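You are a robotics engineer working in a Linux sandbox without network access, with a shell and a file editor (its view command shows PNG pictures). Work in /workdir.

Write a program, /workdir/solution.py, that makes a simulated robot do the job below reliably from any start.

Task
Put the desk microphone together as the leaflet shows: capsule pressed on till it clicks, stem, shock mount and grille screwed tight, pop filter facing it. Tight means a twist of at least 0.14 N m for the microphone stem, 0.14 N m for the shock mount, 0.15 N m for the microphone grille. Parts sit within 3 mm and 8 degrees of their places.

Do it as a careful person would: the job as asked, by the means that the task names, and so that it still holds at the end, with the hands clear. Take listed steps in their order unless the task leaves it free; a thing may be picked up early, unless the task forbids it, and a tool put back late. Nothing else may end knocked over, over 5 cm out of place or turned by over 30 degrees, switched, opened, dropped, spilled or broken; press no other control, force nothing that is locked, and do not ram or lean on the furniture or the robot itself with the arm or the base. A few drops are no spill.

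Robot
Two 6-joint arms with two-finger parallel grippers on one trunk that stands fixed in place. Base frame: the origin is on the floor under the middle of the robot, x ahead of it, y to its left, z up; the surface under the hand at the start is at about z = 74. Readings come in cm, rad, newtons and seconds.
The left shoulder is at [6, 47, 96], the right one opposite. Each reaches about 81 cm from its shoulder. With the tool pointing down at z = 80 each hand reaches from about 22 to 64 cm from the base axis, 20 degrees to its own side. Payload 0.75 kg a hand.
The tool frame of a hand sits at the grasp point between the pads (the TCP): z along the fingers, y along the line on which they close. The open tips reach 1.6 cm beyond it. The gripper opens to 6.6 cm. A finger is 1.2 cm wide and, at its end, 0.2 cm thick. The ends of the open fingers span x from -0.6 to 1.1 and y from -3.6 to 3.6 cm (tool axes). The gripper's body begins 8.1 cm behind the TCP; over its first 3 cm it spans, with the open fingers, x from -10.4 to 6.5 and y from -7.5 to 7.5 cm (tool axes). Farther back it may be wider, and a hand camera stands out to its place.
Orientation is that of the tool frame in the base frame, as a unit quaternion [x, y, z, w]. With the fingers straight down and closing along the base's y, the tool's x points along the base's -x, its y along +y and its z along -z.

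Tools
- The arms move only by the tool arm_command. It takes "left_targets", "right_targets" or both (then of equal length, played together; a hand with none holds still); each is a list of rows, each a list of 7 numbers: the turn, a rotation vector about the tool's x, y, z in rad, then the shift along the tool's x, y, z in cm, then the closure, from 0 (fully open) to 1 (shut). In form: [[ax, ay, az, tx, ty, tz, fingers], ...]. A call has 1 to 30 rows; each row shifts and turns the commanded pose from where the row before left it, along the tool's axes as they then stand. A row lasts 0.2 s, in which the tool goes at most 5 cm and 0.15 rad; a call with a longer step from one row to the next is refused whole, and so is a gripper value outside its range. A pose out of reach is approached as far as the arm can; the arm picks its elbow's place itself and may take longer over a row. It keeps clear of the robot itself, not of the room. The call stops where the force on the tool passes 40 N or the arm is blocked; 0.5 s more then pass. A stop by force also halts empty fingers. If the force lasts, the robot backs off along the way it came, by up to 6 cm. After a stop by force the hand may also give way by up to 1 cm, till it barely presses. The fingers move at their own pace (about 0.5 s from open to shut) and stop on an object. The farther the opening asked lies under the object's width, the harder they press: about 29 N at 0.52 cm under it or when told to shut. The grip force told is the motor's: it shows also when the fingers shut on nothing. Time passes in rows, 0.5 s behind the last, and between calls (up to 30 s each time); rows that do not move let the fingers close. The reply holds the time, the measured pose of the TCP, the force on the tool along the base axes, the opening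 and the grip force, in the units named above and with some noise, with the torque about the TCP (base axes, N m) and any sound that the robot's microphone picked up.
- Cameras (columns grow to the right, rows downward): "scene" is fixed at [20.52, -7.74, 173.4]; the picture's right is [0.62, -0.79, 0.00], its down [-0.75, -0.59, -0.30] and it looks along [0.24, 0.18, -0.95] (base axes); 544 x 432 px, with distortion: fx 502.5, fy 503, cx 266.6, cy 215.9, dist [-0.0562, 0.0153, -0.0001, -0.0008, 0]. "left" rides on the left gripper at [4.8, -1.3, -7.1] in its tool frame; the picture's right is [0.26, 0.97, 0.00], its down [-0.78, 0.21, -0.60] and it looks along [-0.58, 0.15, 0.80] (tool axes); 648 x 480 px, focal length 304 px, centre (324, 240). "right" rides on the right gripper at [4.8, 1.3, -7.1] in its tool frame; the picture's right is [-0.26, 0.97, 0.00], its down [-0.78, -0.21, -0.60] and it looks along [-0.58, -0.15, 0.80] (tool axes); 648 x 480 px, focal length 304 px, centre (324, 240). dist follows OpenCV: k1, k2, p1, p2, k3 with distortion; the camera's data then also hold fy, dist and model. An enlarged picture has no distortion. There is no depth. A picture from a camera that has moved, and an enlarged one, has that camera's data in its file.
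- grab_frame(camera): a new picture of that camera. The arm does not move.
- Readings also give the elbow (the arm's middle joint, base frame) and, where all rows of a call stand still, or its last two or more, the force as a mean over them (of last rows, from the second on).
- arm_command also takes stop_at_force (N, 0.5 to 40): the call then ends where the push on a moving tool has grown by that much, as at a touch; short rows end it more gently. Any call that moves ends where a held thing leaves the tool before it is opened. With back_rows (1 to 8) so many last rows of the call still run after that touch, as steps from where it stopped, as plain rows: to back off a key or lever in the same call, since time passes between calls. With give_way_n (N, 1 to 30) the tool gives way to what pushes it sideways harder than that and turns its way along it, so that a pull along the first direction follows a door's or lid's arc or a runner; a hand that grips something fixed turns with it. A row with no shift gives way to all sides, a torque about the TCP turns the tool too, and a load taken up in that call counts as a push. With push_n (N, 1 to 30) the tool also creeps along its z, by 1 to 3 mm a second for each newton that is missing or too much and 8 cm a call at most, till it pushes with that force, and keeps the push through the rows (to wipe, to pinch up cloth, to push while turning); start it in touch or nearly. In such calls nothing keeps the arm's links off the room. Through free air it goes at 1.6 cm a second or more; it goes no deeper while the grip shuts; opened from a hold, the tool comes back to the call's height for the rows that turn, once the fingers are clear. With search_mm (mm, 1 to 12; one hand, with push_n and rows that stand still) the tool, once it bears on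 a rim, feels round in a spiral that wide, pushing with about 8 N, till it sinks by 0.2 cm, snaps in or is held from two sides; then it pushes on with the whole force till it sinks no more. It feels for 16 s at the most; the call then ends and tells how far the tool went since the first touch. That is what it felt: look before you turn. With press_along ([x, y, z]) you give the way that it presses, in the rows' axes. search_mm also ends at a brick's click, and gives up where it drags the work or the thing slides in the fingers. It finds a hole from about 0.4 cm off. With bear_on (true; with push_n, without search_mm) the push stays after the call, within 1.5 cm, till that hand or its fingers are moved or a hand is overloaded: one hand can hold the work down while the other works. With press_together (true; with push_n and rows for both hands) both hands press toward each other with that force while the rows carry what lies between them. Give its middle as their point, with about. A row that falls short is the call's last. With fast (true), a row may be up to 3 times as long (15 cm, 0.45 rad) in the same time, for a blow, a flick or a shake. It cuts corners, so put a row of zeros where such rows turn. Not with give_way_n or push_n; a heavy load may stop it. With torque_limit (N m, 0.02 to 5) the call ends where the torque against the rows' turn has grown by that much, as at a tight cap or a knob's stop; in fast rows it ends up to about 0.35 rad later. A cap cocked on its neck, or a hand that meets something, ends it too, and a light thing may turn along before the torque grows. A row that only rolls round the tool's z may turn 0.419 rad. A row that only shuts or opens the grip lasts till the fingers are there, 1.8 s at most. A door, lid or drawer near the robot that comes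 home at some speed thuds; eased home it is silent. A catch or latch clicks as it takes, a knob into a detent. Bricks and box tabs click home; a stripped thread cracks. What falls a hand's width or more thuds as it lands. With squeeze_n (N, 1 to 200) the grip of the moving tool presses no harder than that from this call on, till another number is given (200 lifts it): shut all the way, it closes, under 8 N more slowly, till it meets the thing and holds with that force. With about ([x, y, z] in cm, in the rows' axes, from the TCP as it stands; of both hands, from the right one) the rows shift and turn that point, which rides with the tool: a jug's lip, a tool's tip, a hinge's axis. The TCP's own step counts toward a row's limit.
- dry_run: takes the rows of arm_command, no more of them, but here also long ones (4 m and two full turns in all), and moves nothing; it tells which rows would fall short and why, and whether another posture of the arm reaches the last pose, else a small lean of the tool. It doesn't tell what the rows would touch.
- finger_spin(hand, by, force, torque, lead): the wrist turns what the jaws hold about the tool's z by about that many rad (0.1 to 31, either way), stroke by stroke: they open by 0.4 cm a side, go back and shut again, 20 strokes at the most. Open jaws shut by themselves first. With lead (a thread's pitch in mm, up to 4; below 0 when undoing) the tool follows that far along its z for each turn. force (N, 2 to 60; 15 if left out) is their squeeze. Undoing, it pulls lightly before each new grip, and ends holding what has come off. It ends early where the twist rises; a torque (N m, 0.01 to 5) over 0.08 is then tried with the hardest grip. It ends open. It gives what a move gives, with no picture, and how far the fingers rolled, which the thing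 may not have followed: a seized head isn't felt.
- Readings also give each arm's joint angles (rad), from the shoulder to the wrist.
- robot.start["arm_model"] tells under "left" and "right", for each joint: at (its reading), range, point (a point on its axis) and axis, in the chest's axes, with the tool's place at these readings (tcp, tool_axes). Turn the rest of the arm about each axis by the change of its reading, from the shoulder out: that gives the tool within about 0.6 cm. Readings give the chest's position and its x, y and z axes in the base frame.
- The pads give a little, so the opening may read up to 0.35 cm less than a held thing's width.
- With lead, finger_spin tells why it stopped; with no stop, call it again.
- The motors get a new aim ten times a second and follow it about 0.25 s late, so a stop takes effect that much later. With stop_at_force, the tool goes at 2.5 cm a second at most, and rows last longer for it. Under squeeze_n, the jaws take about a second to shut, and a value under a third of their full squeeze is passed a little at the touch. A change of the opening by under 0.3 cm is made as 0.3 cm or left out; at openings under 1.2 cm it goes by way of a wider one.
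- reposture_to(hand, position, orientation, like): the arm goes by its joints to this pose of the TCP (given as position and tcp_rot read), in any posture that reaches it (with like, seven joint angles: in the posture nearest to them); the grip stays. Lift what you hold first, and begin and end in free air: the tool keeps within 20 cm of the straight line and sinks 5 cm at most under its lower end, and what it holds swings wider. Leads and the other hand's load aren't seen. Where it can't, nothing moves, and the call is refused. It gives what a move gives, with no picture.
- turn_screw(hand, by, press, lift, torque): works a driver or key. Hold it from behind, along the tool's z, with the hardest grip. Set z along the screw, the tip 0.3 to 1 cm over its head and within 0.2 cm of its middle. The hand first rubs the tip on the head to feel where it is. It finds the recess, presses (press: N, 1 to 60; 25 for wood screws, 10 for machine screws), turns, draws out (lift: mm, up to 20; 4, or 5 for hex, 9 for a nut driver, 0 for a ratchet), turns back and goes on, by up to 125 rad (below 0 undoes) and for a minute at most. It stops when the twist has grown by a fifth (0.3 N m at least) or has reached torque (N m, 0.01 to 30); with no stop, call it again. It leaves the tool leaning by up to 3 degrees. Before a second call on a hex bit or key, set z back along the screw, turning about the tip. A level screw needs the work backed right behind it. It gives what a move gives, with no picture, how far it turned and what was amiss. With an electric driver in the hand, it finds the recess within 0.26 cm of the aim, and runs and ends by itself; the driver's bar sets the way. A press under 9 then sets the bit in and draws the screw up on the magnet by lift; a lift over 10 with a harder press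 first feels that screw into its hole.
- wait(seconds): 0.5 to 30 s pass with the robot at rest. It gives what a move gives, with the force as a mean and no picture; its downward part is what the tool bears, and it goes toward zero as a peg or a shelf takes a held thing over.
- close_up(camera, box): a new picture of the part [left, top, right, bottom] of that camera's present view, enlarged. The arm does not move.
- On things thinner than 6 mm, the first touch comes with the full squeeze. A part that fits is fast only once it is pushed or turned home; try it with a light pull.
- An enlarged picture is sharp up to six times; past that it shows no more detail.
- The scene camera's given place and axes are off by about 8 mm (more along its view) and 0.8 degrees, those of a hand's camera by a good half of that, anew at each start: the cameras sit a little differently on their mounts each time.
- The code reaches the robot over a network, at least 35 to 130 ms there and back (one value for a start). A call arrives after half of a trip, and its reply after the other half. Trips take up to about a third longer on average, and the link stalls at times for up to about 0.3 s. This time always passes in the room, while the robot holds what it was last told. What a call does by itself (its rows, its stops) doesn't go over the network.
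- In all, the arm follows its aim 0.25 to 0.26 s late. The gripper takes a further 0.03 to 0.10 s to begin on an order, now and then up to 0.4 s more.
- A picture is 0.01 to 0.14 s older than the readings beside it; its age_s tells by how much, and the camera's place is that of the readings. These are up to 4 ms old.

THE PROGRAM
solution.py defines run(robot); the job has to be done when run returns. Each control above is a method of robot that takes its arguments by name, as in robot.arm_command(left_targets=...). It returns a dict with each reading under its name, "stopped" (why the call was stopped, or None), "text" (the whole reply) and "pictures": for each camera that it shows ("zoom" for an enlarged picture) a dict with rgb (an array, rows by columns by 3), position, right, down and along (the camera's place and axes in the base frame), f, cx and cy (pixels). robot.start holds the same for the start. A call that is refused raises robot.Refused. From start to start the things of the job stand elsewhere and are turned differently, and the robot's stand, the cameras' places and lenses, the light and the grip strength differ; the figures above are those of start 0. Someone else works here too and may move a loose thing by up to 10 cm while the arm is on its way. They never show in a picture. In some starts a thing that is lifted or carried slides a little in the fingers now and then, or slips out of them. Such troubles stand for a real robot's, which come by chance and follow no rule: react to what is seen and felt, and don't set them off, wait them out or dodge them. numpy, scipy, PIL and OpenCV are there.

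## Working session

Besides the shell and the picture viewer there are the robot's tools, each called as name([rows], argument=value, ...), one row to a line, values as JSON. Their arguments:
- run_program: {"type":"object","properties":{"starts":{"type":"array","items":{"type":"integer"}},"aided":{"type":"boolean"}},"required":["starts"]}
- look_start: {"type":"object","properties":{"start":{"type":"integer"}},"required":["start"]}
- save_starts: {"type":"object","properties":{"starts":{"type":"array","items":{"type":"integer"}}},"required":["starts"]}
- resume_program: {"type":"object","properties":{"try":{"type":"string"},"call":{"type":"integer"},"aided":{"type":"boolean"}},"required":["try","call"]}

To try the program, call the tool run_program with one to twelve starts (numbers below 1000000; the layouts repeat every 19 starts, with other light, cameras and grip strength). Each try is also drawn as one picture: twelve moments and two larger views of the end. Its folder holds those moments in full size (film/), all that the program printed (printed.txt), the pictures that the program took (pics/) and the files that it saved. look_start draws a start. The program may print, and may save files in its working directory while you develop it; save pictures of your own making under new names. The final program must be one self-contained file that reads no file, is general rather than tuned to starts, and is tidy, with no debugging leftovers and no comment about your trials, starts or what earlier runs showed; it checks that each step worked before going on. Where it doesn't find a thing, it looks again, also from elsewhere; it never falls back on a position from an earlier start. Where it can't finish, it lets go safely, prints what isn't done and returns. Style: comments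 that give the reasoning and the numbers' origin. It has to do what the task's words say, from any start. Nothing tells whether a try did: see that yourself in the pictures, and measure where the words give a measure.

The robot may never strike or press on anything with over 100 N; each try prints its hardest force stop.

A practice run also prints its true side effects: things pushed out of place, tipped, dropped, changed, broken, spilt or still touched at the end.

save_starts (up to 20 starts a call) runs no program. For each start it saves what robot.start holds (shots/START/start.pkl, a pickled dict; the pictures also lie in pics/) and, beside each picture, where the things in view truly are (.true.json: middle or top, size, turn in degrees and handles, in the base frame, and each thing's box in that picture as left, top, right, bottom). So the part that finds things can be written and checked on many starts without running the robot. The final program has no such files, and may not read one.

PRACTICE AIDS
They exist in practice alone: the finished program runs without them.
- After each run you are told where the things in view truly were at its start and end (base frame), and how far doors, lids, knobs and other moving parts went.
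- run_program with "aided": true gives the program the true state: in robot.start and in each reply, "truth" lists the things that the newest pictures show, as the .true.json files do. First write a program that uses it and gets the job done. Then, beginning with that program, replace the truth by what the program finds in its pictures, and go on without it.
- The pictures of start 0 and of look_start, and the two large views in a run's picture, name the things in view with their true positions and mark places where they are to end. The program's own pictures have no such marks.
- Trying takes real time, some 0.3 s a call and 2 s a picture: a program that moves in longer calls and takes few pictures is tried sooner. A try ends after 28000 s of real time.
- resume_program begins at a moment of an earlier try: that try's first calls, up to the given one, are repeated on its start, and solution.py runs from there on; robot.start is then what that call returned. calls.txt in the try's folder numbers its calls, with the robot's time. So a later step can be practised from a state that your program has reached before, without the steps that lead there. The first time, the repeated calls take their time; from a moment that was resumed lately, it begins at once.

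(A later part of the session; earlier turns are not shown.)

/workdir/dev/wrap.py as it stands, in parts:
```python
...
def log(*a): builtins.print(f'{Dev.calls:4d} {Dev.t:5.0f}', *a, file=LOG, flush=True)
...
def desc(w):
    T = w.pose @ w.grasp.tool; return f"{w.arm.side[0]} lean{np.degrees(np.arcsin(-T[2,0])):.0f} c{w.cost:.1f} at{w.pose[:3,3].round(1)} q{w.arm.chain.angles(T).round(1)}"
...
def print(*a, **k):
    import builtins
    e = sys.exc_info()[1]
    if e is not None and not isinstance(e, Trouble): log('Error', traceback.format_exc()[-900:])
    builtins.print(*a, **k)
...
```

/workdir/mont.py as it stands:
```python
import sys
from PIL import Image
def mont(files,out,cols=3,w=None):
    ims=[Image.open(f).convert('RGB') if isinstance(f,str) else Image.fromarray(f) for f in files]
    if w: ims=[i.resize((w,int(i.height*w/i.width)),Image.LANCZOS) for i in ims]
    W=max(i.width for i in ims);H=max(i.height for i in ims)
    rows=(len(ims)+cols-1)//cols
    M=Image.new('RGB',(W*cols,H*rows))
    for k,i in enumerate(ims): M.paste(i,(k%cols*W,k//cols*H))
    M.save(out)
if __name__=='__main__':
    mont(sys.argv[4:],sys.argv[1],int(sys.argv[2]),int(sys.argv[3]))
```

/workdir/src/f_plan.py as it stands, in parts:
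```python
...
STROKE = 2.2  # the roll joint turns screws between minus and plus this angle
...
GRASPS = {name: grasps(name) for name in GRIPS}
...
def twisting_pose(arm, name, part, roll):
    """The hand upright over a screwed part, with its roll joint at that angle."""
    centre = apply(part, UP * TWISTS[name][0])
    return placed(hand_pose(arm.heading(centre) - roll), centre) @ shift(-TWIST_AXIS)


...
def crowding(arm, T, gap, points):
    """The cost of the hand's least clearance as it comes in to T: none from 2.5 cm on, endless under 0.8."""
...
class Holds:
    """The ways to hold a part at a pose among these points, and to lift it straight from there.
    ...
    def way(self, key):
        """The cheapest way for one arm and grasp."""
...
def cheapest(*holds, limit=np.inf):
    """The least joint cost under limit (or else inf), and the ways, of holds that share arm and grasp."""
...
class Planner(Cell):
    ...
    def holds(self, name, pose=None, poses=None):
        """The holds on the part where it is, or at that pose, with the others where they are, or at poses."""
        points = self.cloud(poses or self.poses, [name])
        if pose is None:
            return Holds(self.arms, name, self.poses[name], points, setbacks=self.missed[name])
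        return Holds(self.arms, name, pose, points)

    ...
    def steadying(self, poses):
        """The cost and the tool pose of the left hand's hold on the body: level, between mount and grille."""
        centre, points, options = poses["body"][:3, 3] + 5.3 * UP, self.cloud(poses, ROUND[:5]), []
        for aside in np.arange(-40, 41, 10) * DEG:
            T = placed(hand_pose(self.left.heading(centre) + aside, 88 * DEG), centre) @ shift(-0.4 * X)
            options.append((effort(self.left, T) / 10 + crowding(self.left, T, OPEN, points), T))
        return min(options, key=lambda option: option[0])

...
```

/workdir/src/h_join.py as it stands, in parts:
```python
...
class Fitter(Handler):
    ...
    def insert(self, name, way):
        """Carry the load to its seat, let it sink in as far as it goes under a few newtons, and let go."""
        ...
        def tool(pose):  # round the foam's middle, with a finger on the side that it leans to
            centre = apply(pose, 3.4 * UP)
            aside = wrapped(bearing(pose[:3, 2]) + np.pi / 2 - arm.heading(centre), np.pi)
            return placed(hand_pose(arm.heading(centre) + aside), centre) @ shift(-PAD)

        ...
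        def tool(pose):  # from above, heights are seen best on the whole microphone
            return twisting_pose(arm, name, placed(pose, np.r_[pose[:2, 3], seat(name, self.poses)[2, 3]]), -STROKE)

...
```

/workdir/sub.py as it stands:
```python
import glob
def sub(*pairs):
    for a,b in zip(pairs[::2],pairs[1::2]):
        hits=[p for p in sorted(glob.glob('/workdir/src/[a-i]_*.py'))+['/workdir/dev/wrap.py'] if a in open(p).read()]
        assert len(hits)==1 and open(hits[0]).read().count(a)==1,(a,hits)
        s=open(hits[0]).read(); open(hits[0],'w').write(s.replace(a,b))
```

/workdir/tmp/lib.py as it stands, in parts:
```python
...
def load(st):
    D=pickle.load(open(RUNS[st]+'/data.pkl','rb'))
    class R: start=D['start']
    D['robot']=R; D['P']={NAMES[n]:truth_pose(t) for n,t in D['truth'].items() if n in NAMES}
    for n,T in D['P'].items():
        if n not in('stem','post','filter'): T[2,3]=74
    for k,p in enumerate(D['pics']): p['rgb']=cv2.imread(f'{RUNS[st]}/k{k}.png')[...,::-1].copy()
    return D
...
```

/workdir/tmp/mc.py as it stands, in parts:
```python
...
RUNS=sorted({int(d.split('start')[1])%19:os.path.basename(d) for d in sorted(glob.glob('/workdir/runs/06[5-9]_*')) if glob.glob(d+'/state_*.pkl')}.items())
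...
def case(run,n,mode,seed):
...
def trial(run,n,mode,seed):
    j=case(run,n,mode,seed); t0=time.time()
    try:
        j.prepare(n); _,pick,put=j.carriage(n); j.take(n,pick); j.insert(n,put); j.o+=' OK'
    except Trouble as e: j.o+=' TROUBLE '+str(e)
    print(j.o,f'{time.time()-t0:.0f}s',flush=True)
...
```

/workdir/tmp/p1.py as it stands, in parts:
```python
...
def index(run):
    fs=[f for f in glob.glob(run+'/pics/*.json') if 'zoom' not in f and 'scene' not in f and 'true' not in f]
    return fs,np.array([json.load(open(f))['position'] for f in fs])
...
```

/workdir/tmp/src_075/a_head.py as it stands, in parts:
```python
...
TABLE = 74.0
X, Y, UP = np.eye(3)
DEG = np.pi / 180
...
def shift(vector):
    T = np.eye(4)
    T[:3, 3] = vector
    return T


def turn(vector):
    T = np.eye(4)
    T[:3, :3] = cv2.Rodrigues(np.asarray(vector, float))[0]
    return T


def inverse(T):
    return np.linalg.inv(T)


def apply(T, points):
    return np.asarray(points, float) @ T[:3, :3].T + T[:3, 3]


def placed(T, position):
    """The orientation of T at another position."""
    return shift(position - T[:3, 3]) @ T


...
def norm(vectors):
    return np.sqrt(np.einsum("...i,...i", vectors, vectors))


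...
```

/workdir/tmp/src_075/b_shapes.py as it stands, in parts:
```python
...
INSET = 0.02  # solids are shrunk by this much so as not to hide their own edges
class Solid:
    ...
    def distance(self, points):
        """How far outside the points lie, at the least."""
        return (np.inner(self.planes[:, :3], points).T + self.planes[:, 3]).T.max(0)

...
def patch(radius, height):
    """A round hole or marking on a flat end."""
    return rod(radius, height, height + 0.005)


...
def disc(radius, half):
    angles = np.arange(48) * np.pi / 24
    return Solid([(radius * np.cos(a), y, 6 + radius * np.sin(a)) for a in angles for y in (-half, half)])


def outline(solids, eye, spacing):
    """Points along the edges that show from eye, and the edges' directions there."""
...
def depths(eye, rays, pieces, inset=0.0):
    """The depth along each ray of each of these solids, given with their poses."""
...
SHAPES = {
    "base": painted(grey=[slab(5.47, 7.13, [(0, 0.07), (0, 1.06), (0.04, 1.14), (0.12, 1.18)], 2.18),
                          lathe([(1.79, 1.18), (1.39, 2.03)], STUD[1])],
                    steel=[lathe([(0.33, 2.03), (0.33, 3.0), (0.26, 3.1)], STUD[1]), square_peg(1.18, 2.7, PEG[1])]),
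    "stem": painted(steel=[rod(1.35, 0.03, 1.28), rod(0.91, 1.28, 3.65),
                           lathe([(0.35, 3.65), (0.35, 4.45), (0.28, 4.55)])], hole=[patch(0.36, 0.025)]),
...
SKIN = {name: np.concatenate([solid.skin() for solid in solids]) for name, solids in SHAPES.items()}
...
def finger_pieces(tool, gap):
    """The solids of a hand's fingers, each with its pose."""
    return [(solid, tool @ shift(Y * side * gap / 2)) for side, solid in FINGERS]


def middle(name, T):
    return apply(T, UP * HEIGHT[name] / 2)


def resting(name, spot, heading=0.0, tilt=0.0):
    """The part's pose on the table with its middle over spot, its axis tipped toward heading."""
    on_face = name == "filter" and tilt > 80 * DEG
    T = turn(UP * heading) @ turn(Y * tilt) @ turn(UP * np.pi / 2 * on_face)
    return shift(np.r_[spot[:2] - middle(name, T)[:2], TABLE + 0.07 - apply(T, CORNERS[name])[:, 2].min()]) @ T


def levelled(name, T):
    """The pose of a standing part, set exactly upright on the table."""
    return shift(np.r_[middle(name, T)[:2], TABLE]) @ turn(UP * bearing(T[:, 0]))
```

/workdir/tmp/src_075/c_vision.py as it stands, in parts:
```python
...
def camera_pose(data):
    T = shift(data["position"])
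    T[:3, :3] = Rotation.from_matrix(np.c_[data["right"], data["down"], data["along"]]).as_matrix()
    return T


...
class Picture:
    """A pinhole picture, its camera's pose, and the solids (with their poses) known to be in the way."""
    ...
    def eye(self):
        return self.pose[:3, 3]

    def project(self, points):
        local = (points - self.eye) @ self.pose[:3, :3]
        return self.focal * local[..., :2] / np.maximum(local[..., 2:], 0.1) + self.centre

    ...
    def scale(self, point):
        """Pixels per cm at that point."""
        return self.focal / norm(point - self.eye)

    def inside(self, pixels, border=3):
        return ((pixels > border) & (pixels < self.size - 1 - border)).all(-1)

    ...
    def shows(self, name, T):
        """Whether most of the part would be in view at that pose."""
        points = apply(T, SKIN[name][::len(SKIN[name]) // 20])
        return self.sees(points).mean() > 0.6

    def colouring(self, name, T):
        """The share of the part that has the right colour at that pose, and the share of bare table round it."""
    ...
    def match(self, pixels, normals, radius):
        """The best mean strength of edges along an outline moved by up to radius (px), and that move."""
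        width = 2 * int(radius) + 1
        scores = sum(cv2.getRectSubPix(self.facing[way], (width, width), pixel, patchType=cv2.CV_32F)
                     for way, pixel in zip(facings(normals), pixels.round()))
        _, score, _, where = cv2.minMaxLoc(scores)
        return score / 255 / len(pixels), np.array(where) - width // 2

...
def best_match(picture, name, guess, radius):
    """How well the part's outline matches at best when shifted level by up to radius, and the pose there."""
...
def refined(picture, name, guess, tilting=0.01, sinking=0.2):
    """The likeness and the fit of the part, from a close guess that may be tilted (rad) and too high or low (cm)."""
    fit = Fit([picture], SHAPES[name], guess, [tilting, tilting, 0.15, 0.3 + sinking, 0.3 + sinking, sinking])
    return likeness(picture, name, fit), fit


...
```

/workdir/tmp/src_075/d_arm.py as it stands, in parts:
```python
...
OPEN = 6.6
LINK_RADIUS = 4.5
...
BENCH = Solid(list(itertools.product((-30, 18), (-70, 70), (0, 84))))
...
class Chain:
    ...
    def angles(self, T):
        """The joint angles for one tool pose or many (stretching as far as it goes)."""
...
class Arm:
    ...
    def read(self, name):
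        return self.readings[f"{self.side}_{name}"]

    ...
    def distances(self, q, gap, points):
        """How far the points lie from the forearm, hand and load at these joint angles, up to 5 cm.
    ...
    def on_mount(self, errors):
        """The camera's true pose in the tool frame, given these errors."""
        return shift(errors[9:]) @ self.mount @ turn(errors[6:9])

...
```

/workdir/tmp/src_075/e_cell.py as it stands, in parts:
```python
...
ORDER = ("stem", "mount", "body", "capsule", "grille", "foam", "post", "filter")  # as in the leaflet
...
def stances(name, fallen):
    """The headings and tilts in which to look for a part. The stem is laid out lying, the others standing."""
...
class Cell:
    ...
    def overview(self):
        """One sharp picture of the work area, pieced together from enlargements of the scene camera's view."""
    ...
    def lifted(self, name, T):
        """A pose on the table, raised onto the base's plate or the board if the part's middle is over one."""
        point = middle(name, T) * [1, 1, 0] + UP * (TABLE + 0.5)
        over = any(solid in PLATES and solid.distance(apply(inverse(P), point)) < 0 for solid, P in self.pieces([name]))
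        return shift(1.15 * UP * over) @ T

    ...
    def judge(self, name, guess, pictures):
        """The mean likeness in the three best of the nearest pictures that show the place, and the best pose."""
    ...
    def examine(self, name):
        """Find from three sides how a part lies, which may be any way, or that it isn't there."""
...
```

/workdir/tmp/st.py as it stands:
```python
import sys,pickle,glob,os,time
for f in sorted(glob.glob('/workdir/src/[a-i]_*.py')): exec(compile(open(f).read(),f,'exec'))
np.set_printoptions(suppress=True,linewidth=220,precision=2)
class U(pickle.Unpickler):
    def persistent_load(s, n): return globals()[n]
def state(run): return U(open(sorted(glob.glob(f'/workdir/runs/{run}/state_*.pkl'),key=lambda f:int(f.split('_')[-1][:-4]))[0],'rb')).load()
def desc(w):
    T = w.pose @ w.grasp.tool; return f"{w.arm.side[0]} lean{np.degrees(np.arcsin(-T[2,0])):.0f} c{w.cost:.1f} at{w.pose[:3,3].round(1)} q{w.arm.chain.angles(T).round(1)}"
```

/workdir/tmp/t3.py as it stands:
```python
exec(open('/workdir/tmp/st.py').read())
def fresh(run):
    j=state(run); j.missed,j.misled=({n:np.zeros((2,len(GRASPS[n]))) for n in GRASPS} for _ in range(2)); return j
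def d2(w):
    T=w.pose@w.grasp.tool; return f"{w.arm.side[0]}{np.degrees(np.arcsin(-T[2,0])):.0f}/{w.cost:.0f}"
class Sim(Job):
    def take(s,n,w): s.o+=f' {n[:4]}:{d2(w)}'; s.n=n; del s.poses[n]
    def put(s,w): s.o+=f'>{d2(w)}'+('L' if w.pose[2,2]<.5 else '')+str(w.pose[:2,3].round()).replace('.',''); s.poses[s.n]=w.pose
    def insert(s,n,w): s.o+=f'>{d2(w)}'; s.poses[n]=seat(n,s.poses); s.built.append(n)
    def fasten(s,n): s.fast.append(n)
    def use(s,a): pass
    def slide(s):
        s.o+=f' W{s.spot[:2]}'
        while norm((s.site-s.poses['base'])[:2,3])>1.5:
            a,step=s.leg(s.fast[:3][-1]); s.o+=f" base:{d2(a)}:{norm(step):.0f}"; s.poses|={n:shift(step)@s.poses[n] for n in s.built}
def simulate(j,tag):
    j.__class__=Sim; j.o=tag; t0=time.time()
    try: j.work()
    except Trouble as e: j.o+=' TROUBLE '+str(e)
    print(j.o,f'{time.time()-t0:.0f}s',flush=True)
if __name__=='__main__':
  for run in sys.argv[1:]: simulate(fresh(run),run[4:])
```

```bash
cd /workdir; python3 - <<'EOF'
from sub import sub
sub('''        lead = -0.08 if name == "grille" else 0.1  # the grille's mesh offers edges to a wrong fit too
        if sunk.quality > fit.quality + lead and''','''        if sunk.quality > fit.quality + 0.1 and''')
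EOF
cat tmp/ov.py | head -40; sed -n 880,925p runs/075_start56/calls.txt | cut -c1-110; ls runs/075_start56/pics | grep png | sed -n 150,185p | tr '\n' ' '
```

```text
exec(open('/workdir/tmp/lib.py').read())
def pic_of(path):
    d=json.load(open(path[:-4]+'.json')); d['rgb']=cv2.imread(path)[...,::-1].copy(); return d
def overviews(run):
    "generator of overview pictures from the zoom pictures of a run"
    files=sorted(glob.glob(f'{run}/pics/*_zoom.png'),key=lambda f:int(os.path.basename(f).split('_')[0])); it=iter(files)
    class R:
        def close_up(s,**k): return {'pictures':{'zoom':pic_of(next(it))}}
    c=Cell.__new__(Cell); c.robot=R(); c.first_view=pic_of(f'{run}/pics/000_scene.png'); c.scene=camera_pose(c.first_view); c.at_first=None; c.use=lambda a:0; c.poses={}; c.refuted=[]; c.doubt=(0.03,1.5)
    return c
880 1370.2 s arm_command
881 1370.3 s grab_frame
882 1371.5 s arm_command
883 1372.3 s arm_command
884 1373.1 s arm_command
885 1373.9 s arm_command
886 1374.7 s arm_command
887 1381.4 s arm_command
888 1382.8 s arm_command
889 1383.6 s arm_command
890 1384.4 s arm_command
891 1384.6 s close_up
892 1384.7 s close_up
893 1384.8 s close_up
894 1384.9 s close_up
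895 1385.0 s close_up
896 1385.1 s close_up
897 1385.2 s close_up
898 1389.9 s arm_command
899 1390.0 s grab_frame
900 1392.7 s arm_command
901 1392.8 s grab_frame
902 1395.6 s arm_command
903 1395.7 s grab_frame
904 1399.0 s arm_command
905 1399.1 s grab_frame
906 1405.8 s arm_command
907 1407.0 s arm_command
908 1413.3 s arm_command
909 1413.4 s grab_frame
910 1416.5 s arm_command
911 1416.6 s grab_frame
912 1419.3 s arm_command
913 1419.4 s grab_frame
914 1422.2 s arm_command
915 1422.3 s grab_frame
916 1429.6 s arm_command
917 1431.5 s arm_command
918 1431.5 s grab_frame
919 1434.2 s arm_command
920 1434.3 s grab_frame
921 1436.6 s arm_command
922 1436.7 s grab_frame
923 1447.1 s arm_command
924 1447.2 s grab_frame
925 1454.9 s arm_command
1230_right.png 1232_right.png 1234_right.png 1236_right.png 1238_right.png 1242_left.png 1246_right.png 1248_right.png 1250_right.png 1252_right.png 1253_scene.png 1256_right.png 1261_right.png 1271_zoom.png 1272_zoom.png 1273_zoom.png 1274_zoom.png 1275_zoom.png 1276_zoom.png 1277_zoom.png 1279_left.png 1281_left.png 1283_left.png 1285_left.png 1289_right.png 1291_right.png 1293_right.png 1295_right.png 1297_right.png 1299_right.png 129_right.png 1301_right.png 1303_right.png 1307_left.png 1312_right.png 1314_right.png 
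```

```bash
cd /workdir; export OMP_NUM_THREADS=1 OPENBLAS_NUM_THREADS=1; cat > tmp/rp.py <<'EOF'
exec(open('/workdir/tmp/st.py').read())
import json
sys.path.insert(0,'/workdir')
from mont import mont
def pic_of(run,n):
    path=glob.glob(f'/workdir/runs/{run}/pics/{n:03d}_*.png')[0]
    d=json.load(open(path[:-4]+'.json')); d['rgb']=cv2.imread(path)[...,::-1].copy(); d['cam']=path.split('_')[-1][:-4]; return d
def hand(job,run,n):
    d=pic_of(run,n); arm=getattr(job,d['cam']); T=arm.chain.tool(arm.chain.angles(camera_pose(d)@inverse(arm.mount))+arm.errors[:6])
    return Picture(d,T@arm.on_mount(arm.errors),finger_pieces(T,6.6))
def scene(job,run,n):
    it=iter(range(n,n+20))
    class R:
        def close_up(s,**k): return {'pictures':{'zoom':pic_of(run,next(it))}}
    job.robot=R(); job.use=lambda a:0
    return job.overview()
def draw(pic,solids,T,size=260):
    o=(255*(pic.smooth/255)**.7).astype('u1')
    uv=pic.outline(solids,T,4/pic.scale(T[:3,3]))[1]
    if not len(uv): return np.zeros((size,size,3),'u1')
    c=(uv.min(0)+uv.max(0))/2; k=min(4,.6*size/np.ptp(uv,axis=0).max())
    o=cv2.warpAffine(o,np.c_[np.eye(2)*k,size/2-k*c],(size,size),flags=cv2.INTER_CUBIC)
    for u in (uv-c)*k+size/2: cv2.circle(o,tuple((u*16).astype(int).tolist()),12,(255,0,0),-1,cv2.LINE_AA,4)
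    return o
def known(job,run,call,skip=()):
    "poses as last fitted before that call, from the truth in the fit pickles"
    f=[f for f in sorted(glob.glob(f'/workdir/runs/{run}/fits/*.pkl')) if int(os.path.basename(f)[:4])<=call][-1]
    return pickle.load(open(f,'rb'))
def truth_pose(t):
    T = turn(UP * t['yaw'] * DEG) @ turn(Y * t['tilt'] * DEG); return placed(T, t['centre'] - T[:3, 2] * t['size'][2] / 2)
EOF
cat > tmp/t56.py <<'EOF'
exec(open('/workdir/tmp/rp.py').read())
run='075_start56'; job=state(run)
pics=[scene(job,run,891)]+[hand(job,run,n) for n in (899,901,903,905,909,911,913,915)]
base=levelled('base',job.poses['base']); base=shift([40.5-base[0,3],-9.6-base[1,3],0])@base
job.poses={n:T for n,T in job.poses.items() if n in('foam','board','post','filter')}
T=resting('grille',np.array([29.75,6.05,0]),0,np.pi); ims=[]
for p in pics:
    if p.shows('grille',T):
        s,f=refined(p,'grille',best_match(p,'grille',T,1.6)[1],*job.doubt)
        print(round(s,2),round(f.quality,2),np.round(p.colouring('grille',f.pose),2)); ims.append(draw(p,SHAPES['grille'],f.pose))
print(job.judge('grille',T,pics)[0])
cv2.imwrite('tmp/o.png',np.hstack(ims)[...,::-1])
EOF
python3 tmp/t56.py
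```

```text
Traceback (most recent call last):
  File "/workdir/tmp/t56.py", line 3, in <module>
    pics=[scene(job,run,891)]+[hand(job,run,n) for n in (899,901,903,905,909,911,913,915)]
          ~~~~~^^^^^^^^^^^^^
  File "<string>", line 16, in scene
  File "/workdir/src/e_cell.py", line 127, in overview
    piece = self.robot.close_up(camera="scene", box=[int(v) for v in (*corner, *(corner + tile))])["pictures"]["zoom"]
            ~~~~~~~~~~~~~~~~~~~^^^^^^^^^^^^^^^^^^^^^^^^^^^^^^^^^^^^^^^^^^^^^^^^^^^^^^^^^^^^^^^^^^^
  File "<string>", line 14, in close_up
  File "<string>", line 6, in pic_of
IndexError: list index out of range
```

```bash
cd /workdir; ls runs/075_start56/pics | grep png | sort -n | awk -F_ '$1>=860 && $1<=925' | tr '\n' ' '
```

```text
860_right.png 863_right.png 864_scene.png 869_left.png 873_left.png 885_left.png 888_left.png 899_left.png 905_left.png 909_left.png 921_left.png 922_left.png 
```

```bash
cd /workdir; export OMP_NUM_THREADS=1 OPENBLAS_NUM_THREADS=1; python3 - <<'EOF'
s=open('tmp/rp.py').read()
s=s.replace("""    path=glob.glob(f'/workdir/runs/{run}/pics/{n:03d}_*.png')[0]
""","""    calls=[int(l.split()[0]) for l in open(f'/workdir/runs/{run}/calls.txt') if 'grab_frame' in l or 'close_up' in l]
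    files=sorted(glob.glob(f'/workdir/runs/{run}/pics/*.png'),key=lambda f:int(os.path.basename(f).split('_')[0]))[3:]
    path=files[calls.index(n)]
""")
open('tmp/rp.py','w').write(s)
EOF
python3 tmp/t56.py
```

```text
0.26 0.52 [0.51 0.87]
0.33 0.39 [0.83 0.95]
0.4 0.45 [0.88 0.96]
0.32762496179729744
```

View /workdir/tmp/o.png

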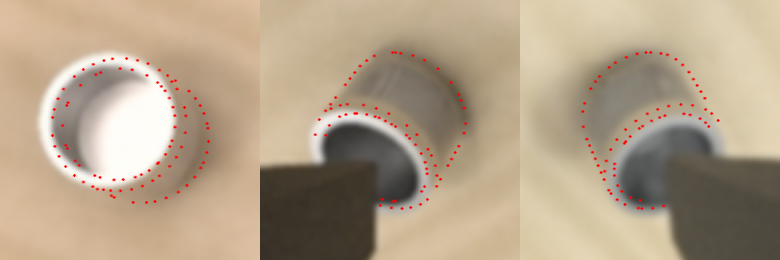

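```bash
cd /workdir; export OMP_NUM_THREADS=1 OPENBLAS_NUM_THREADS=1; cat > tmp/t57.py <<'EOF'
exec(open('/workdir/tmp/rp.py').read())
import re
mode=sys.argv[1]
if mode=='n': SHAPES['grille'][1].paint=None
ims=[]
for run in ('075_start58','075_start56','069_start41','069_start39','069_start38','066_start25'):
    job=state(run); job.doubt=.01,.17; job.convincing=.4
    calls=[int(l.split()[0]) for l in open(f'/workdir/runs/{run}/calls.txt') if 'grab_frame' in l]
    L=open(f'/workdir/runs/{run}/log.txt',errors='ignore').read().split('\n')
    for l in L:
        m=re.match(r'\s*(\d+)\s+\d+\s+examine grille \[(.*)\]',l)
        if m: c0=int(m[1]); g=np.array(m[2].split(),float)
        m=re.match(r'\s*(\d+)\s+\d+\s+stance grille (\S+) .*\(\[(.*)\], (\S+), (\S+)\)',l)
        if m:
            t=np.array(m[3].split(','),float)
            if norm((t-g)[:2])>3: continue
            pics=[hand(job,run,n) for n in calls if c0<n<=int(m[1]) and pic_of(run,n)['cam']!='scene']
            it=iter(pics); job.view=lambda *a,**k:[p for p in [next(it,None)] if p]; job.use=lambda a:0
            job.poses={'grille':resting('grille',g,0,0)}; job.refuted=[]
            job.examine('grille'); T=job.poses.get('grille'); ok=T is not None; T=T if ok else job.refuted[-1][1]
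            ps=[p for p in pics if p.shows('grille',T)]
            print(run,m[1],'true',m[5],'was',m[2],'now',round(np.degrees(np.arccos(np.clip(T[2,2],-1,1)))),ok,'like',np.round([refined(p,'grille',T)[0] for p in ps],2),'off',(middle('grille',T)-t).round(1),flush=True)
            if m[2]=='REFUTED': ims+=[draw(p,SHAPES['grille'],T,200) for p in ps]
if mode=='n': cv2.imwrite('tmp/o.png',np.hstack(ims)[...,::-1])
EOF
python3 tmp/t57.py n > tmp/n.txt 2>&1 & python3 tmp/t57.py h > tmp/h.txt 2>&1; wait; cat tmp/h.txt; echo; cat tmp/n.txt
```

```text
075_start58 849 true 180 was 179 now 180 True like [0.79 0.38 0.79] off [-0.1 -0.1 -0.2]
075_start58 1060 true 0 was 3 now 2 True like [0.67 0.6  0.73] off [-0.2  0.  -0.1]
075_start58 1237 true 0 was 2 now 3 True like [0.72 0.7  0.74] off [-0.2 -0.  -0.2]
075_start58 1408 true 0 was 3 now 3 True like [0.65 0.66 0.72] off [-0.1  0.  -0.1]
075_start58 1587 true 0 was 2 now 2 True like [0.63 0.62 0.81] off [-0.2  0.  -0.1]
075_start58 1851 true 180 was 180 now 180 True like [0.8  0.43 0.78] off [-0.1  0.  -0.1]
075_start58 2163 true 90 was 90 now 90 True like [0.81 0.72 0.7 ] off [-0.4  0.3 -0.1]
075_start58 2212 true 90 was 90 now 90 True like [0.84 0.66 0.67] off [-0.4  0.3 -0.1]
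075_start58 2308 true 0 was 1 now 2 True like [0.71 0.61 0.55] off [-0.4  0.2 -0.1]
075_start56 811 true 180 was 178 now 178 True like [0.7  0.42 0.74] off [ 0.8  0.2 -0.4]
069_start41 438 true 180 was 179 now 179 True like [0.85 0.59 0.81] off [-0.2 -0.2 -0.4]
069_start39 625 true 90 was 89 now 88 True like [0.7  0.84 0.76] off [-0.3  0.2 -0. ]
069_start38 872 true 90 was 90 now 90 True like [0.78 0.73 0.83] off [ 0.6  0.5 -0.2]

075_start58 849 true 180 was 179 now 180 True like [0.79 0.54 0.79] off [-0.1 -0.1 -0.2]
075_start58 1060 true 0 was 3 now 2 True like [0.67 0.6  0.73] off [-0.2  0.  -0.1]
075_start58 1237 true 0 was 2 now 3 True like [0.72 0.7  0.74] off [-0.2 -0.  -0.2]
075_start58 1408 true 0 was 3 now 3 True like [0.65 0.66 0.72] off [-0.1  0.  -0.1]
075_start58 1587 true 0 was 2 now 2 True like [0.63 0.62 0.81] off [-0.2  0.  -0.1]
075_start58 1851 true 180 was 180 now 180 True like [0.8  0.6  0.77] off [-0.1  0.  -0.1]
075_start58 2163 true 90 was 90 now 89 True like [0.75 0.71 0.67] off [-0.4  0.2 -0.2]
075_start58 2212 true 90 was 90 now 90 True like [0.8  0.69 0.7 ] off [-0.4  0.3 -0.2]
075_start58 2308 true 0 was 1 now 2 True like [0.71 0.61 0.55] off [-0.4  0.2 -0.1]
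075_start56 811 true 180 was 178 now 178 True like [0.7  0.71 0.73] off [ 0.8  0.2 -0.4]
069_start41 438 true 180 was 179 now 179 True like [0.85 0.93 0.81] off [-0.2 -0.2 -0.4]
069_start39 625 true 90 was 89 now 88 True like [0.67 0.79 0.77] off [-0.3  0.2 -0. ]
069_start38 872 true 90 was 90 now 90 True like [0.83 0.8  0.83] off [ 0.6  0.5 -0.2]
Traceback (most recent call last):
  File "/workdir/tmp/t57.py", line 24, in <module>
    if mode=='n': cv2.imwrite('tmp/o.png',np.hstack(ims)[...,::-1])
                                          ~~~~~~~~~^^^^^
ValueError: need at least one array to concatenate
```

```bash
cd /workdir; python3 - <<'EOF'
from sub import sub
sub('''hole=[patch(1.76, 0.065)]),''','''any=[patch(1.76, 0.065)]),''')
EOF
awk 'length>120{print FILENAME": "FNR": "$0}' src/*.py; cat sub.py; cat tmp/mc.py
```

```text
src/b_shapes.py: 166:     ((-2.8, 2.8), (-7.5, 7.5), (-11.5, -8.1)), ((2.8, 6.8), (-3, 3), (-12, -6.8)), ((-10.4, 2.8), (-3.5, 3.5), (-15, -10.2)))]
src/c_vision.py: 75:         return self.inside(self.project(points)) & (depths(self.eye, points - self.eye, self.blockers, INSET) > 1).all(0)
src/d_arm.py: 166:         return min(tips[:, 2].min() + 0.7 - TABLE, gripper[:, 2].min() - TABLE, self.distances(q, gap, points).min(initial=5),
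src/d_arm.py: 212:         return -1e-3 * levers * [0, 0.39, 0.28, 0, 0, 0], 1e-3 * (abs(levers) * [0, 0.285, 0.25, 0, 0, 0] + [2, 0, 0, 3, 4, 3])
src/e_cell.py: 28:         self.scene = camera_pose(self.first_view)  # the scene camera's pose, corrected once the hands have seen the base
src/e_cell.py: 127:             piece = self.robot.close_up(camera="scene", box=[int(v) for v in (*corner, *(corner + tile))])["pictures"]["zoom"]
src/e_cell.py: 246:         guesses = sorted((self.lifted(name, resting(name, place, *stance)) for stance in stances(name, True)), key=promise)
src/f_plan.py: 171:             setbacks[name][way.key[0], [grasp.tool[:3, 2] @ way.grasp.tool[:3, 2] > 0.95 for grasp in GRASPS[name]]] += 3
src/f_plan.py: 180:         return np.concatenate([self.others] + [apply(T, SKIN[name]) for name, T in poses.items() if name not in without])
src/f_plan.py: 236:                 twists = [twisting_pose(self.right, "stem", poses["stem"], roll) for roll in np.linspace(-1, 1, 9) * STROKE]
src/f_plan.py: 237:                 cost += 2 * max(crowding(self.right, T, OPEN, fixed) for T in twists) + self.steadying(poses | racked)[0]
import glob
def sub(*pairs):
    for a,b in zip(pairs[::2],pairs[1::2]):
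        hits=[p for p in sorted(glob.glob('/workdir/src/[a-i]_*.py'))+['/workdir/dev/wrap.py'] if a in open(p).read()]
        assert len(hits)==1 and open(hits[0]).read().count(a)==1,(a,hits)
        s=open(hits[0]).read(); open(hits[0],'w').write(s.replace(a,b))
# Monte Carlo of the planner: at a part's turn it is moved (mode m) or dropped (mode d); can the plan go on?
exec(open('/workdir/tmp/t3.py').read().split("if __name__")[0])
RUNS=sorted({int(d.split('start')[1])%19:os.path.basename(d) for d in sorted(glob.glob('/workdir/runs/06[5-9]_*')) if glob.glob(d+'/state_*.pkl')}.items())
class Stop(Exception): pass
def before(run):
    f=f'/workdir/tmp/mc_{run}.pkl'
    if os.path.exists(f): return pickle.load(open(f,'rb'))
    j=fresh(run); j.__class__=Sim; j.o=''; snaps={}
    j.require(ORDER)
    for n in ORDER:
        j.prepare(n); _,pick,put=j.carriage(n); snaps[n]=(dict(j.poses),j.spot,put.pose[:3,3]); j.take(n,pick); j.insert(n,put); j.fasten(n)
    pickle.dump(snaps,open(f,'wb')); return snaps
def case(run,n,mode,seed):
    rng=np.random.default_rng(seed); j=fresh(run); j.__class__=Sim; poses,j.spot,goal=before(run)[n]; j.poses=dict(poses)
    j.built=['base',*ORDER[:ORDER.index(n)]]; j.fast=list(j.built); P=j.poses.pop(n); pts=j.cloud(j.poses)
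    for _ in range(500):
        if mode=='m':
            a=rng.uniform(0,6.3); T=shift(rng.uniform(5,10)*np.array([np.cos(a),np.sin(a),0]))@P
        else:
            spot=P[:3,3]+(goal-P[:3,3])*rng.uniform(0,1)**2+rng.normal(0,7,3); st=stances(n,True)
            st=[s for s in st if s[1]==st[-1][1]] if n in CUPS and rng.random()<.2 else [s for s in st if .1<s[1]<3]
            T=resting(n,spot,*st[rng.integers(len(st))])
        c=middle(n,T)
        if 22<c[0]<76 and abs(c[1])<44 and KDTree(pts[pts[:,2]<TABLE+6][:,:2]).query(apply(T,SKIN[n])[:,:2])[0].min()>(2 if mode=='m' else .5): break
    j.poses[n]=T; j.o=f'{run[4:]} {mode}{seed} {n} {c[:2].round()} h{bearing(T[:3,2])/DEG:.0f} t{np.degrees(np.arccos(np.clip(T[2,2],-1,1))):.0f}'
    return j
def trial(run,n,mode,seed):
    j=case(run,n,mode,seed); t0=time.time()
    try:
        j.prepare(n); _,pick,put=j.carriage(n); j.take(n,pick); j.insert(n,put); j.o+=' OK'
    except Trouble as e: j.o+=' TROUBLE '+str(e)
    print(j.o,f'{time.time()-t0:.0f}s',flush=True)
if __name__=='__main__':
    part,mode,names,count=int(sys.argv[1]),sys.argv[2],sys.argv[3].split(','),int(sys.argv[4])
    for _,run in RUNS[part::2]:
        for n in (names if names!=['all'] else ORDER if mode=='d' else ROUND):
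            for seed in range(count): trial(run,n,mode,seed+100*ORDER.index(n)+1000*int(run.split('start')[1]))
```

```bash
cd /workdir; export OMP_NUM_THREADS=1 OPENBLAS_NUM_THREADS=1; python3 - <<'EOF'
from sub import sub
sub('any=[patch(1.76','shiny=[patch(1.76',
'''of ratios to the table's) in many pictures: mean and spread.
''','''of ratios to the table's) in many pictures: mean and spread.
# The grille's shiny inside is white from above and dark from the side, so it has no entry.
''',
'''    ((-2.8, 2.8), (-7.5, 7.5), (-11.5, -8.1)), ((2.8, 6.8), (-3, 3), (-12, -6.8)), ((-10.4, 2.8), (-3.5, 3.5), (-15, -10.2)))]
''','''    ((-2.8, 2.8), (-7.5, 7.5), (-11.5, -8.1)), ((2.8, 6.8), (-3, 3), (-12, -6.8)),
    ((-10.4, 2.8), (-3.5, 3.5), (-15, -10.2)))]
''',
'''        return self.inside(self.project(points)) & (depths(self.eye, points - self.eye, self.blockers, INSET) > 1).all(0)
''','''        open_to_view = (depths(self.eye, points - self.eye, self.blockers, INSET) > 1).all(0)
        return self.inside(self.project(points)) & open_to_view
''',
'''        return min(tips[:, 2].min() + 0.7 - TABLE, gripper[:, 2].min() - TABLE, self.distances(q, gap, points).min(initial=5),
                   BENCH.distance(tips).min() + 1.2, BENCH.distance(gripper).min(), BENCH.distance(wrist) - LINK_RADIUS)
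''','''        return min(self.distances(q, gap, points).min(initial=5),
                   tips[:, 2].min() + 0.7 - TABLE, gripper[:, 2].min() - TABLE,
                   BENCH.distance(tips).min() + 1.2, BENCH.distance(gripper).min(), BENCH.distance(wrist) - LINK_RADIUS)
''',
'''        return -1e-3 * levers * [0, 0.39, 0.28, 0, 0, 0], 1e-3 * (abs(levers) * [0, 0.285, 0.25, 0, 0, 0] + [2, 0, 0, 3, 4, 3])
''','''        sag = -levers * [0, 0.39, 0.28, 0, 0, 0]
        band = abs(levers) * [0, 0.285, 0.25, 0, 0, 0] + [2, 0, 0, 3, 4, 3]
        return sag / 1000, band / 1000
''',
'''# the scene camera's pose, corrected once the hands have seen the base''','''# that camera's pose, corrected once the hands have seen the base''',
'''            piece = self.robot.close_up(camera="scene", box=[int(v) for v in (*corner, *(corner + tile))])["pictures"]["zoom"]
''','''            box = [int(edge) for edge in (*corner, *(corner + tile))]
            piece = self.robot.close_up(camera="scene", box=box)["pictures"]["zoom"]
''',
'''        guesses = sorted((self.lifted(name, resting(name, place, *stance)) for stance in stances(name, True)), key=promise)
''','''        guesses = [self.lifted(name, resting(name, place, *stance)) for stance in stances(name, True)]
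''',
'''for T in [guess] + guesses[-4:]]''','''for T in [guess] + sorted(guesses, key=promise)[-4:]]''',
'''            setbacks[name][way.key[0], [grasp.tool[:3, 2] @ way.grasp.tool[:3, 2] > 0.95 for grasp in GRASPS[name]]] += 3
''','''            alike = [grasp.tool[:3, 2] @ way.grasp.tool[:3, 2] > 0.95 for grasp in GRASPS[name]]
            setbacks[name][way.key[0], alike] += 3
''',
'''        return np.concatenate([self.others] + [apply(T, SKIN[name]) for name, T in poses.items() if name not in without])
''','''        skins = [apply(T, SKIN[name]) for name, T in poses.items() if name not in without]
        return np.concatenate([self.others, *skins])
''',
'''                twists = [twisting_pose(self.right, "stem", poses["stem"], roll) for roll in np.linspace(-1, 1, 9) * STROKE]
                cost += 2 * max(crowding(self.right, T, OPEN, fixed) for T in twists) + self.steadying(poses | racked)[0]
''','''                cost += 2 * max(crowding(self.right, twisting_pose(self.right, "stem", poses["stem"], roll), OPEN, fixed)
                                for roll in np.linspace(-STROKE, STROKE, 9))
                cost += self.steadying(poses | racked)[0]
''')
EOF
awk 'length>120{print FILENAME": "FNR": "$0}' src/*.py; (python3 tmp/mc.py 0 d post 4 > tmp/n.txt 2>&1 &  python3 tmp/mc.py 1 d post 4 > tmp/h.txt 2>&1; wait); cat tmp/n.txt tmp/h.txt | grep -c OK; cat tmp/n.txt tmp/h.txt | grep -v OK | cut -c1-200
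```

```text
src/f_plan.py: 238:                 cost += 2 * max(crowding(self.right, twisting_pose(self.right, "stem", poses["stem"], roll), OPEN, fixed)
64
start32 d32601 post [67. -7.] h96 t90 TROUBLE no hand can get at the post 0s
start32 d32602 post [67. -8.] h96 t90 TROUBLE no hand can get at the post 0s
start34 d34600 post [ 61. -10.] h132 t90 TROUBLE no hand can get at the post 0s
start34 d34601 post [ 65. -21.] h-96 t90 TROUBLE no hand can get at the post 0s
start34 d34603 post [ 63. -16.] h120 t90 TROUBLE no hand can get at the post 0s
start36 d36601 post [58.  1.] h-120 t90 TROUBLE no hand can get at the post 0s
start36 d36602 post [ 73. -18.] h-96 t90 TROUBLE no hand can get at the post 0s
start35 d35600 post [60. -6.] h-168 t90 TROUBLE no hand can get at the post 0s
```

```bash
cd /workdir; export OMP_NUM_THREADS=1 OPENBLAS_NUM_THREADS=1; python3 - <<'EOF'
from sub import sub
sub('''                cost += 2 * max(crowding(self.right, twisting_pose(self.right, "stem", poses["stem"], roll), OPEN, fixed)
                                for roll in np.linspace(-STROKE, STROKE, 9))
''','''                stroke = [twisting_pose(self.right, "stem", poses["stem"], k * STROKE / 4) for k in range(-4, 5)]
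                cost += 2 * max(crowding(self.right, T, OPEN, fixed) for T in stroke)
''')
EOF
(timeout 560 python3 tmp/mc.py 0 d all 2 > tmp/n.txt 2>&1 &  timeout 560 python3 tmp/mc.py 1 d all 2 > tmp/h.txt 2>&1; wait); cat tmp/n.txt tmp/h.txt | grep -c OK; cat tmp/n.txt tmp/h.txt | grep -v OK | sort -k3,3 | cut -c1-140
```

```text
207
start33 d33301 capsule [ 76. -12.] h-168 t90 TROUBLE no hand can get at the capsule 1s
start24 d24700 filter [ 43. -16.] h144 t58 TROUBLE no hand can get at the filter 0s
start26 d26700 filter [ 63. -27.] h-72 t58 TROUBLE no hand can get at the filter 0s
start26 d26701 filter [ 62. -18.] h0 t58 TROUBLE no hand can get at the filter 0s
start33 d33700 filter [53. -5.] h24 t58 TROUBLE no hand can get at the filter 0s
start38 d38701 filter [ 34. -14.] h144 t58 TROUBLE no hand can get at the filter 0s
start39 d39701 filter [54.  0.] h36 t93 TROUBLE no hand can get at the filter 0s
start39 d39100 mount [74.  3.] h36 t54 TROUBLE no hand can get at the mount 1s
```

```bash
cd /workdir; export OMP_NUM_THREADS=1 OPENBLAS_NUM_THREADS=1; python3 - <<'EOF'
from sub import sub
sub('''    tilts = [LYING[name]] + ([PROPPED[name]] if name in PROPPED else [])
    lying = list(itertools.product(np.arange(0, 360, 12) * DEG, tilts))
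''','''    lying = list(itertools.product(np.arange(0, 360, 12) * DEG, LYING[name]))
''',
'''LYING = {name: 90 * DEG for name in ORDER} | {"stem": 100 * DEG, "filter": 93 * DEG}  # the tilt of a part on its side
PROPPED = {"mount": 54 * DEG, "filter": 58 * DEG}  # these also rest on the edges of their foot and their cup or disc
''','''# The tilts of a part on its side. The mount and the filter also rest on the edges of their foot and their cup or disc.
LYING = dict.fromkeys(ORDER, [90 * DEG]) | {"stem": [100 * DEG], "mount": [90 * DEG, 54 * DEG],
                                            "filter": [93 * DEG, 58 * DEG]}
''',
'''            for heading in np.arange(0, 360, 15) * DEG:
                lying = self.holds(name, resting(name, spot, heading, LYING[name]))
''','''            for stance in itertools.product(np.arange(0, 360, 15) * DEG, LYING[name]):
                lying = self.holds(name, resting(name, spot, *stance))
''')
EOF
grep -n "LYING\|PROPPED" src/*.py tmp/t3.py | cut -c1-120; cat tmp/t3.py | head -50
cat > tmp/mc2.py <<'EOF'
exec(open('/workdir/tmp/mc.py').read().split("if __name__=='__main__'")[0])
for a in sys.argv[1:]:
    st,seed=a.split(':'); seed=int(seed); run=next(r for _,r in RUNS if r.endswith('start'+st)); n=ORDER[seed%1000//100]
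    j=case(run,n,'d',seed); h=j.holds(n); c,w=cheapest(h); j0=case(run,n,'d',seed)
    free=Holds(j.arms,n,j.poses[n],np.zeros((1,3)))
    print('   pick',w and desc(w),'| free',round(cheapest(free)[0],1),'stud',j.spot[:2].round(),'far',[round(norm((middle(n,j.poses[n])-a.chain.shoulder)[:2])) for a in j.arms])
    trial(run,n,'d',seed)
EOF
python3 tmp/mc2.py 24:24700 26:26700 26:26701 33:33700 > tmp/n.txt & python3 tmp/mc2.py 38:38701 39:39701 32:32601 34:34600 34:34601 34:34603 36:36601 35:35600 > tmp/h.txt; wait; cat tmp/n.txt tmp/h.txt | cut -c1-250
```

```text
src/e_cell.py:7:LYING = dict.fromkeys(ORDER, [90 * DEG]) | {"stem": [100 * DEG], "mount": [90 * DEG, 54 * DEG],
src/e_cell.py:17:    lying = list(itertools.product(np.arange(0, 360, 12) * DEG, LYING[name]))
src/f_plan.py:311:            for stance in itertools.product(np.arange(0, 360, 15) * DEG, LYING[name]):
exec(open('/workdir/tmp/st.py').read())
def fresh(run):
    j=state(run); j.missed,j.misled=({n:np.zeros((2,len(GRASPS[n]))) for n in GRASPS} for _ in range(2)); return j
def d2(w):
    T=w.pose@w.grasp.tool; return f"{w.arm.side[0]}{np.degrees(np.arcsin(-T[2,0])):.0f}/{w.cost:.0f}"
class Sim(Job):
    def take(s,n,w): s.o+=f' {n[:4]}:{d2(w)}'; s.n=n; del s.poses[n]
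    def put(s,w): s.o+=f'>{d2(w)}'+('L' if w.pose[2,2]<.5 else '')+str(w.pose[:2,3].round()).replace('.',''); s.poses[s.n]=w.pose
    def insert(s,n,w): s.o+=f'>{d2(w)}'; s.poses[n]=seat(n,s.poses); s.built.append(n)
    def fasten(s,n): s.fast.append(n)
    def use(s,a): pass
    def slide(s):
        s.o+=f' W{s.spot[:2]}'
        while norm((s.site-s.poses['base'])[:2,3])>1.5:
            a,step=s.leg(s.fast[:3][-1]); s.o+=f" base:{d2(a)}:{norm(step):.0f}"; s.poses|={n:shift(step)@s.poses[n] for n in s.built}
def simulate(j,tag):
    j.__class__=Sim; j.o=tag; t0=time.time()
    try: j.work()
    except Trouble as e: j.o+=' TROUBLE '+str(e)
    print(j.o,f'{time.time()-t0:.0f}s',flush=True)
if __name__=='__main__':
  for run in sys.argv[1:]: simulate(fresh(run),run[4:])
   pick r lean-12 c1.0 at[ 46.3 -18.9  74.9] q[0.7 0.7 1.5 0.2 1.1 1.2] | free 0.4 stud [33. -8.] far [73, 48]
start24 d24700 filter [ 43. -16.] h144 t58 filt:r-12/1>r-12/1[ 42 -22] filt:r-18/1>r40/2 OK 1s
   pick None | free inf stud [39. -8.] far [93, 61]
start26 d26700 filter [ 63. -27.] h-72 t58 TROUBLE no hand can get at the filter 0s
   pick r lean42 c1.4 at[ 58.2 -17.8  74.9] q[ 0.6  1.   1.1 -0.7  0.6  1.1] | free 1.4 stud [39. -8.] far [86, 64]
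start26 d26701 filter [ 62. -18.] h0 t58 filt:r32/2>r32/1[31  6] filt:l-18/1>l40/1 OK 1s
   pick r lean32 c1.0 at[49.3 -6.7 74.9] q[ 0.8  1.   0.9 -0.3  0.7  0.5] | free 1.0 stud [33. -8.] far [70, 63]
start33 d33700 filter [53. -5.] h24 t58 filt:r42/2>r42/5[37  8] filt:l-18/1>l40/1 OK 0s
   pick r lean42 c2.1 at[ 37.8 -16.1  74.9] q[ 0.6  0.7  1.6  0.8  1.2 -2.3] | free 0.4 stud [37. -2.] far [67, 44]
start38 d38701 filter [ 34. -14.] h144 t58 filt:r32/2>r32/1[ 50 -36] filt:r-28/2>r30/1 OK 1s
   pick None | free 6.3 stud [ 37. -12.] far [67, 67]
start39 d39701 filter [54.  0.] h36 t93 TROUBLE no hand can get at the filter 0s
   pick None | free inf stud [ 43. -12.] far [82, 73]
start32 d32601 post [67. -7.] h96 t90 TROUBLE no hand can get at the post 0s
   pick None | free inf stud [ 43. -10.] far [79, 66]
start34 d34600 post [ 61. -10.] h132 t90 TROUBLE no hand can get at the post 0s
   pick None | free 7.8 stud [ 43. -10.] far [90, 64]
start34 d34601 post [ 65. -21.] h-96 t90 TROUBLE no hand can get at the post 0s
   pick None | free inf stud [ 43. -10.] far [85, 65]
start34 d34603 post [ 63. -16.] h120 t90 TROUBLE no hand can get at the post 0s
   pick None | free 7.0 stud [ 43. -10.] far [69, 71]
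start36 d36601 post [58.  1.] h-120 t90 TROUBLE no hand can get at the post 0s
   pick None | free 5.8 stud [ 43. -14.] far [76, 67]
start35 d35600 post [60. -6.] h-168 t90 TROUBLE no hand can get at the post 0s
```

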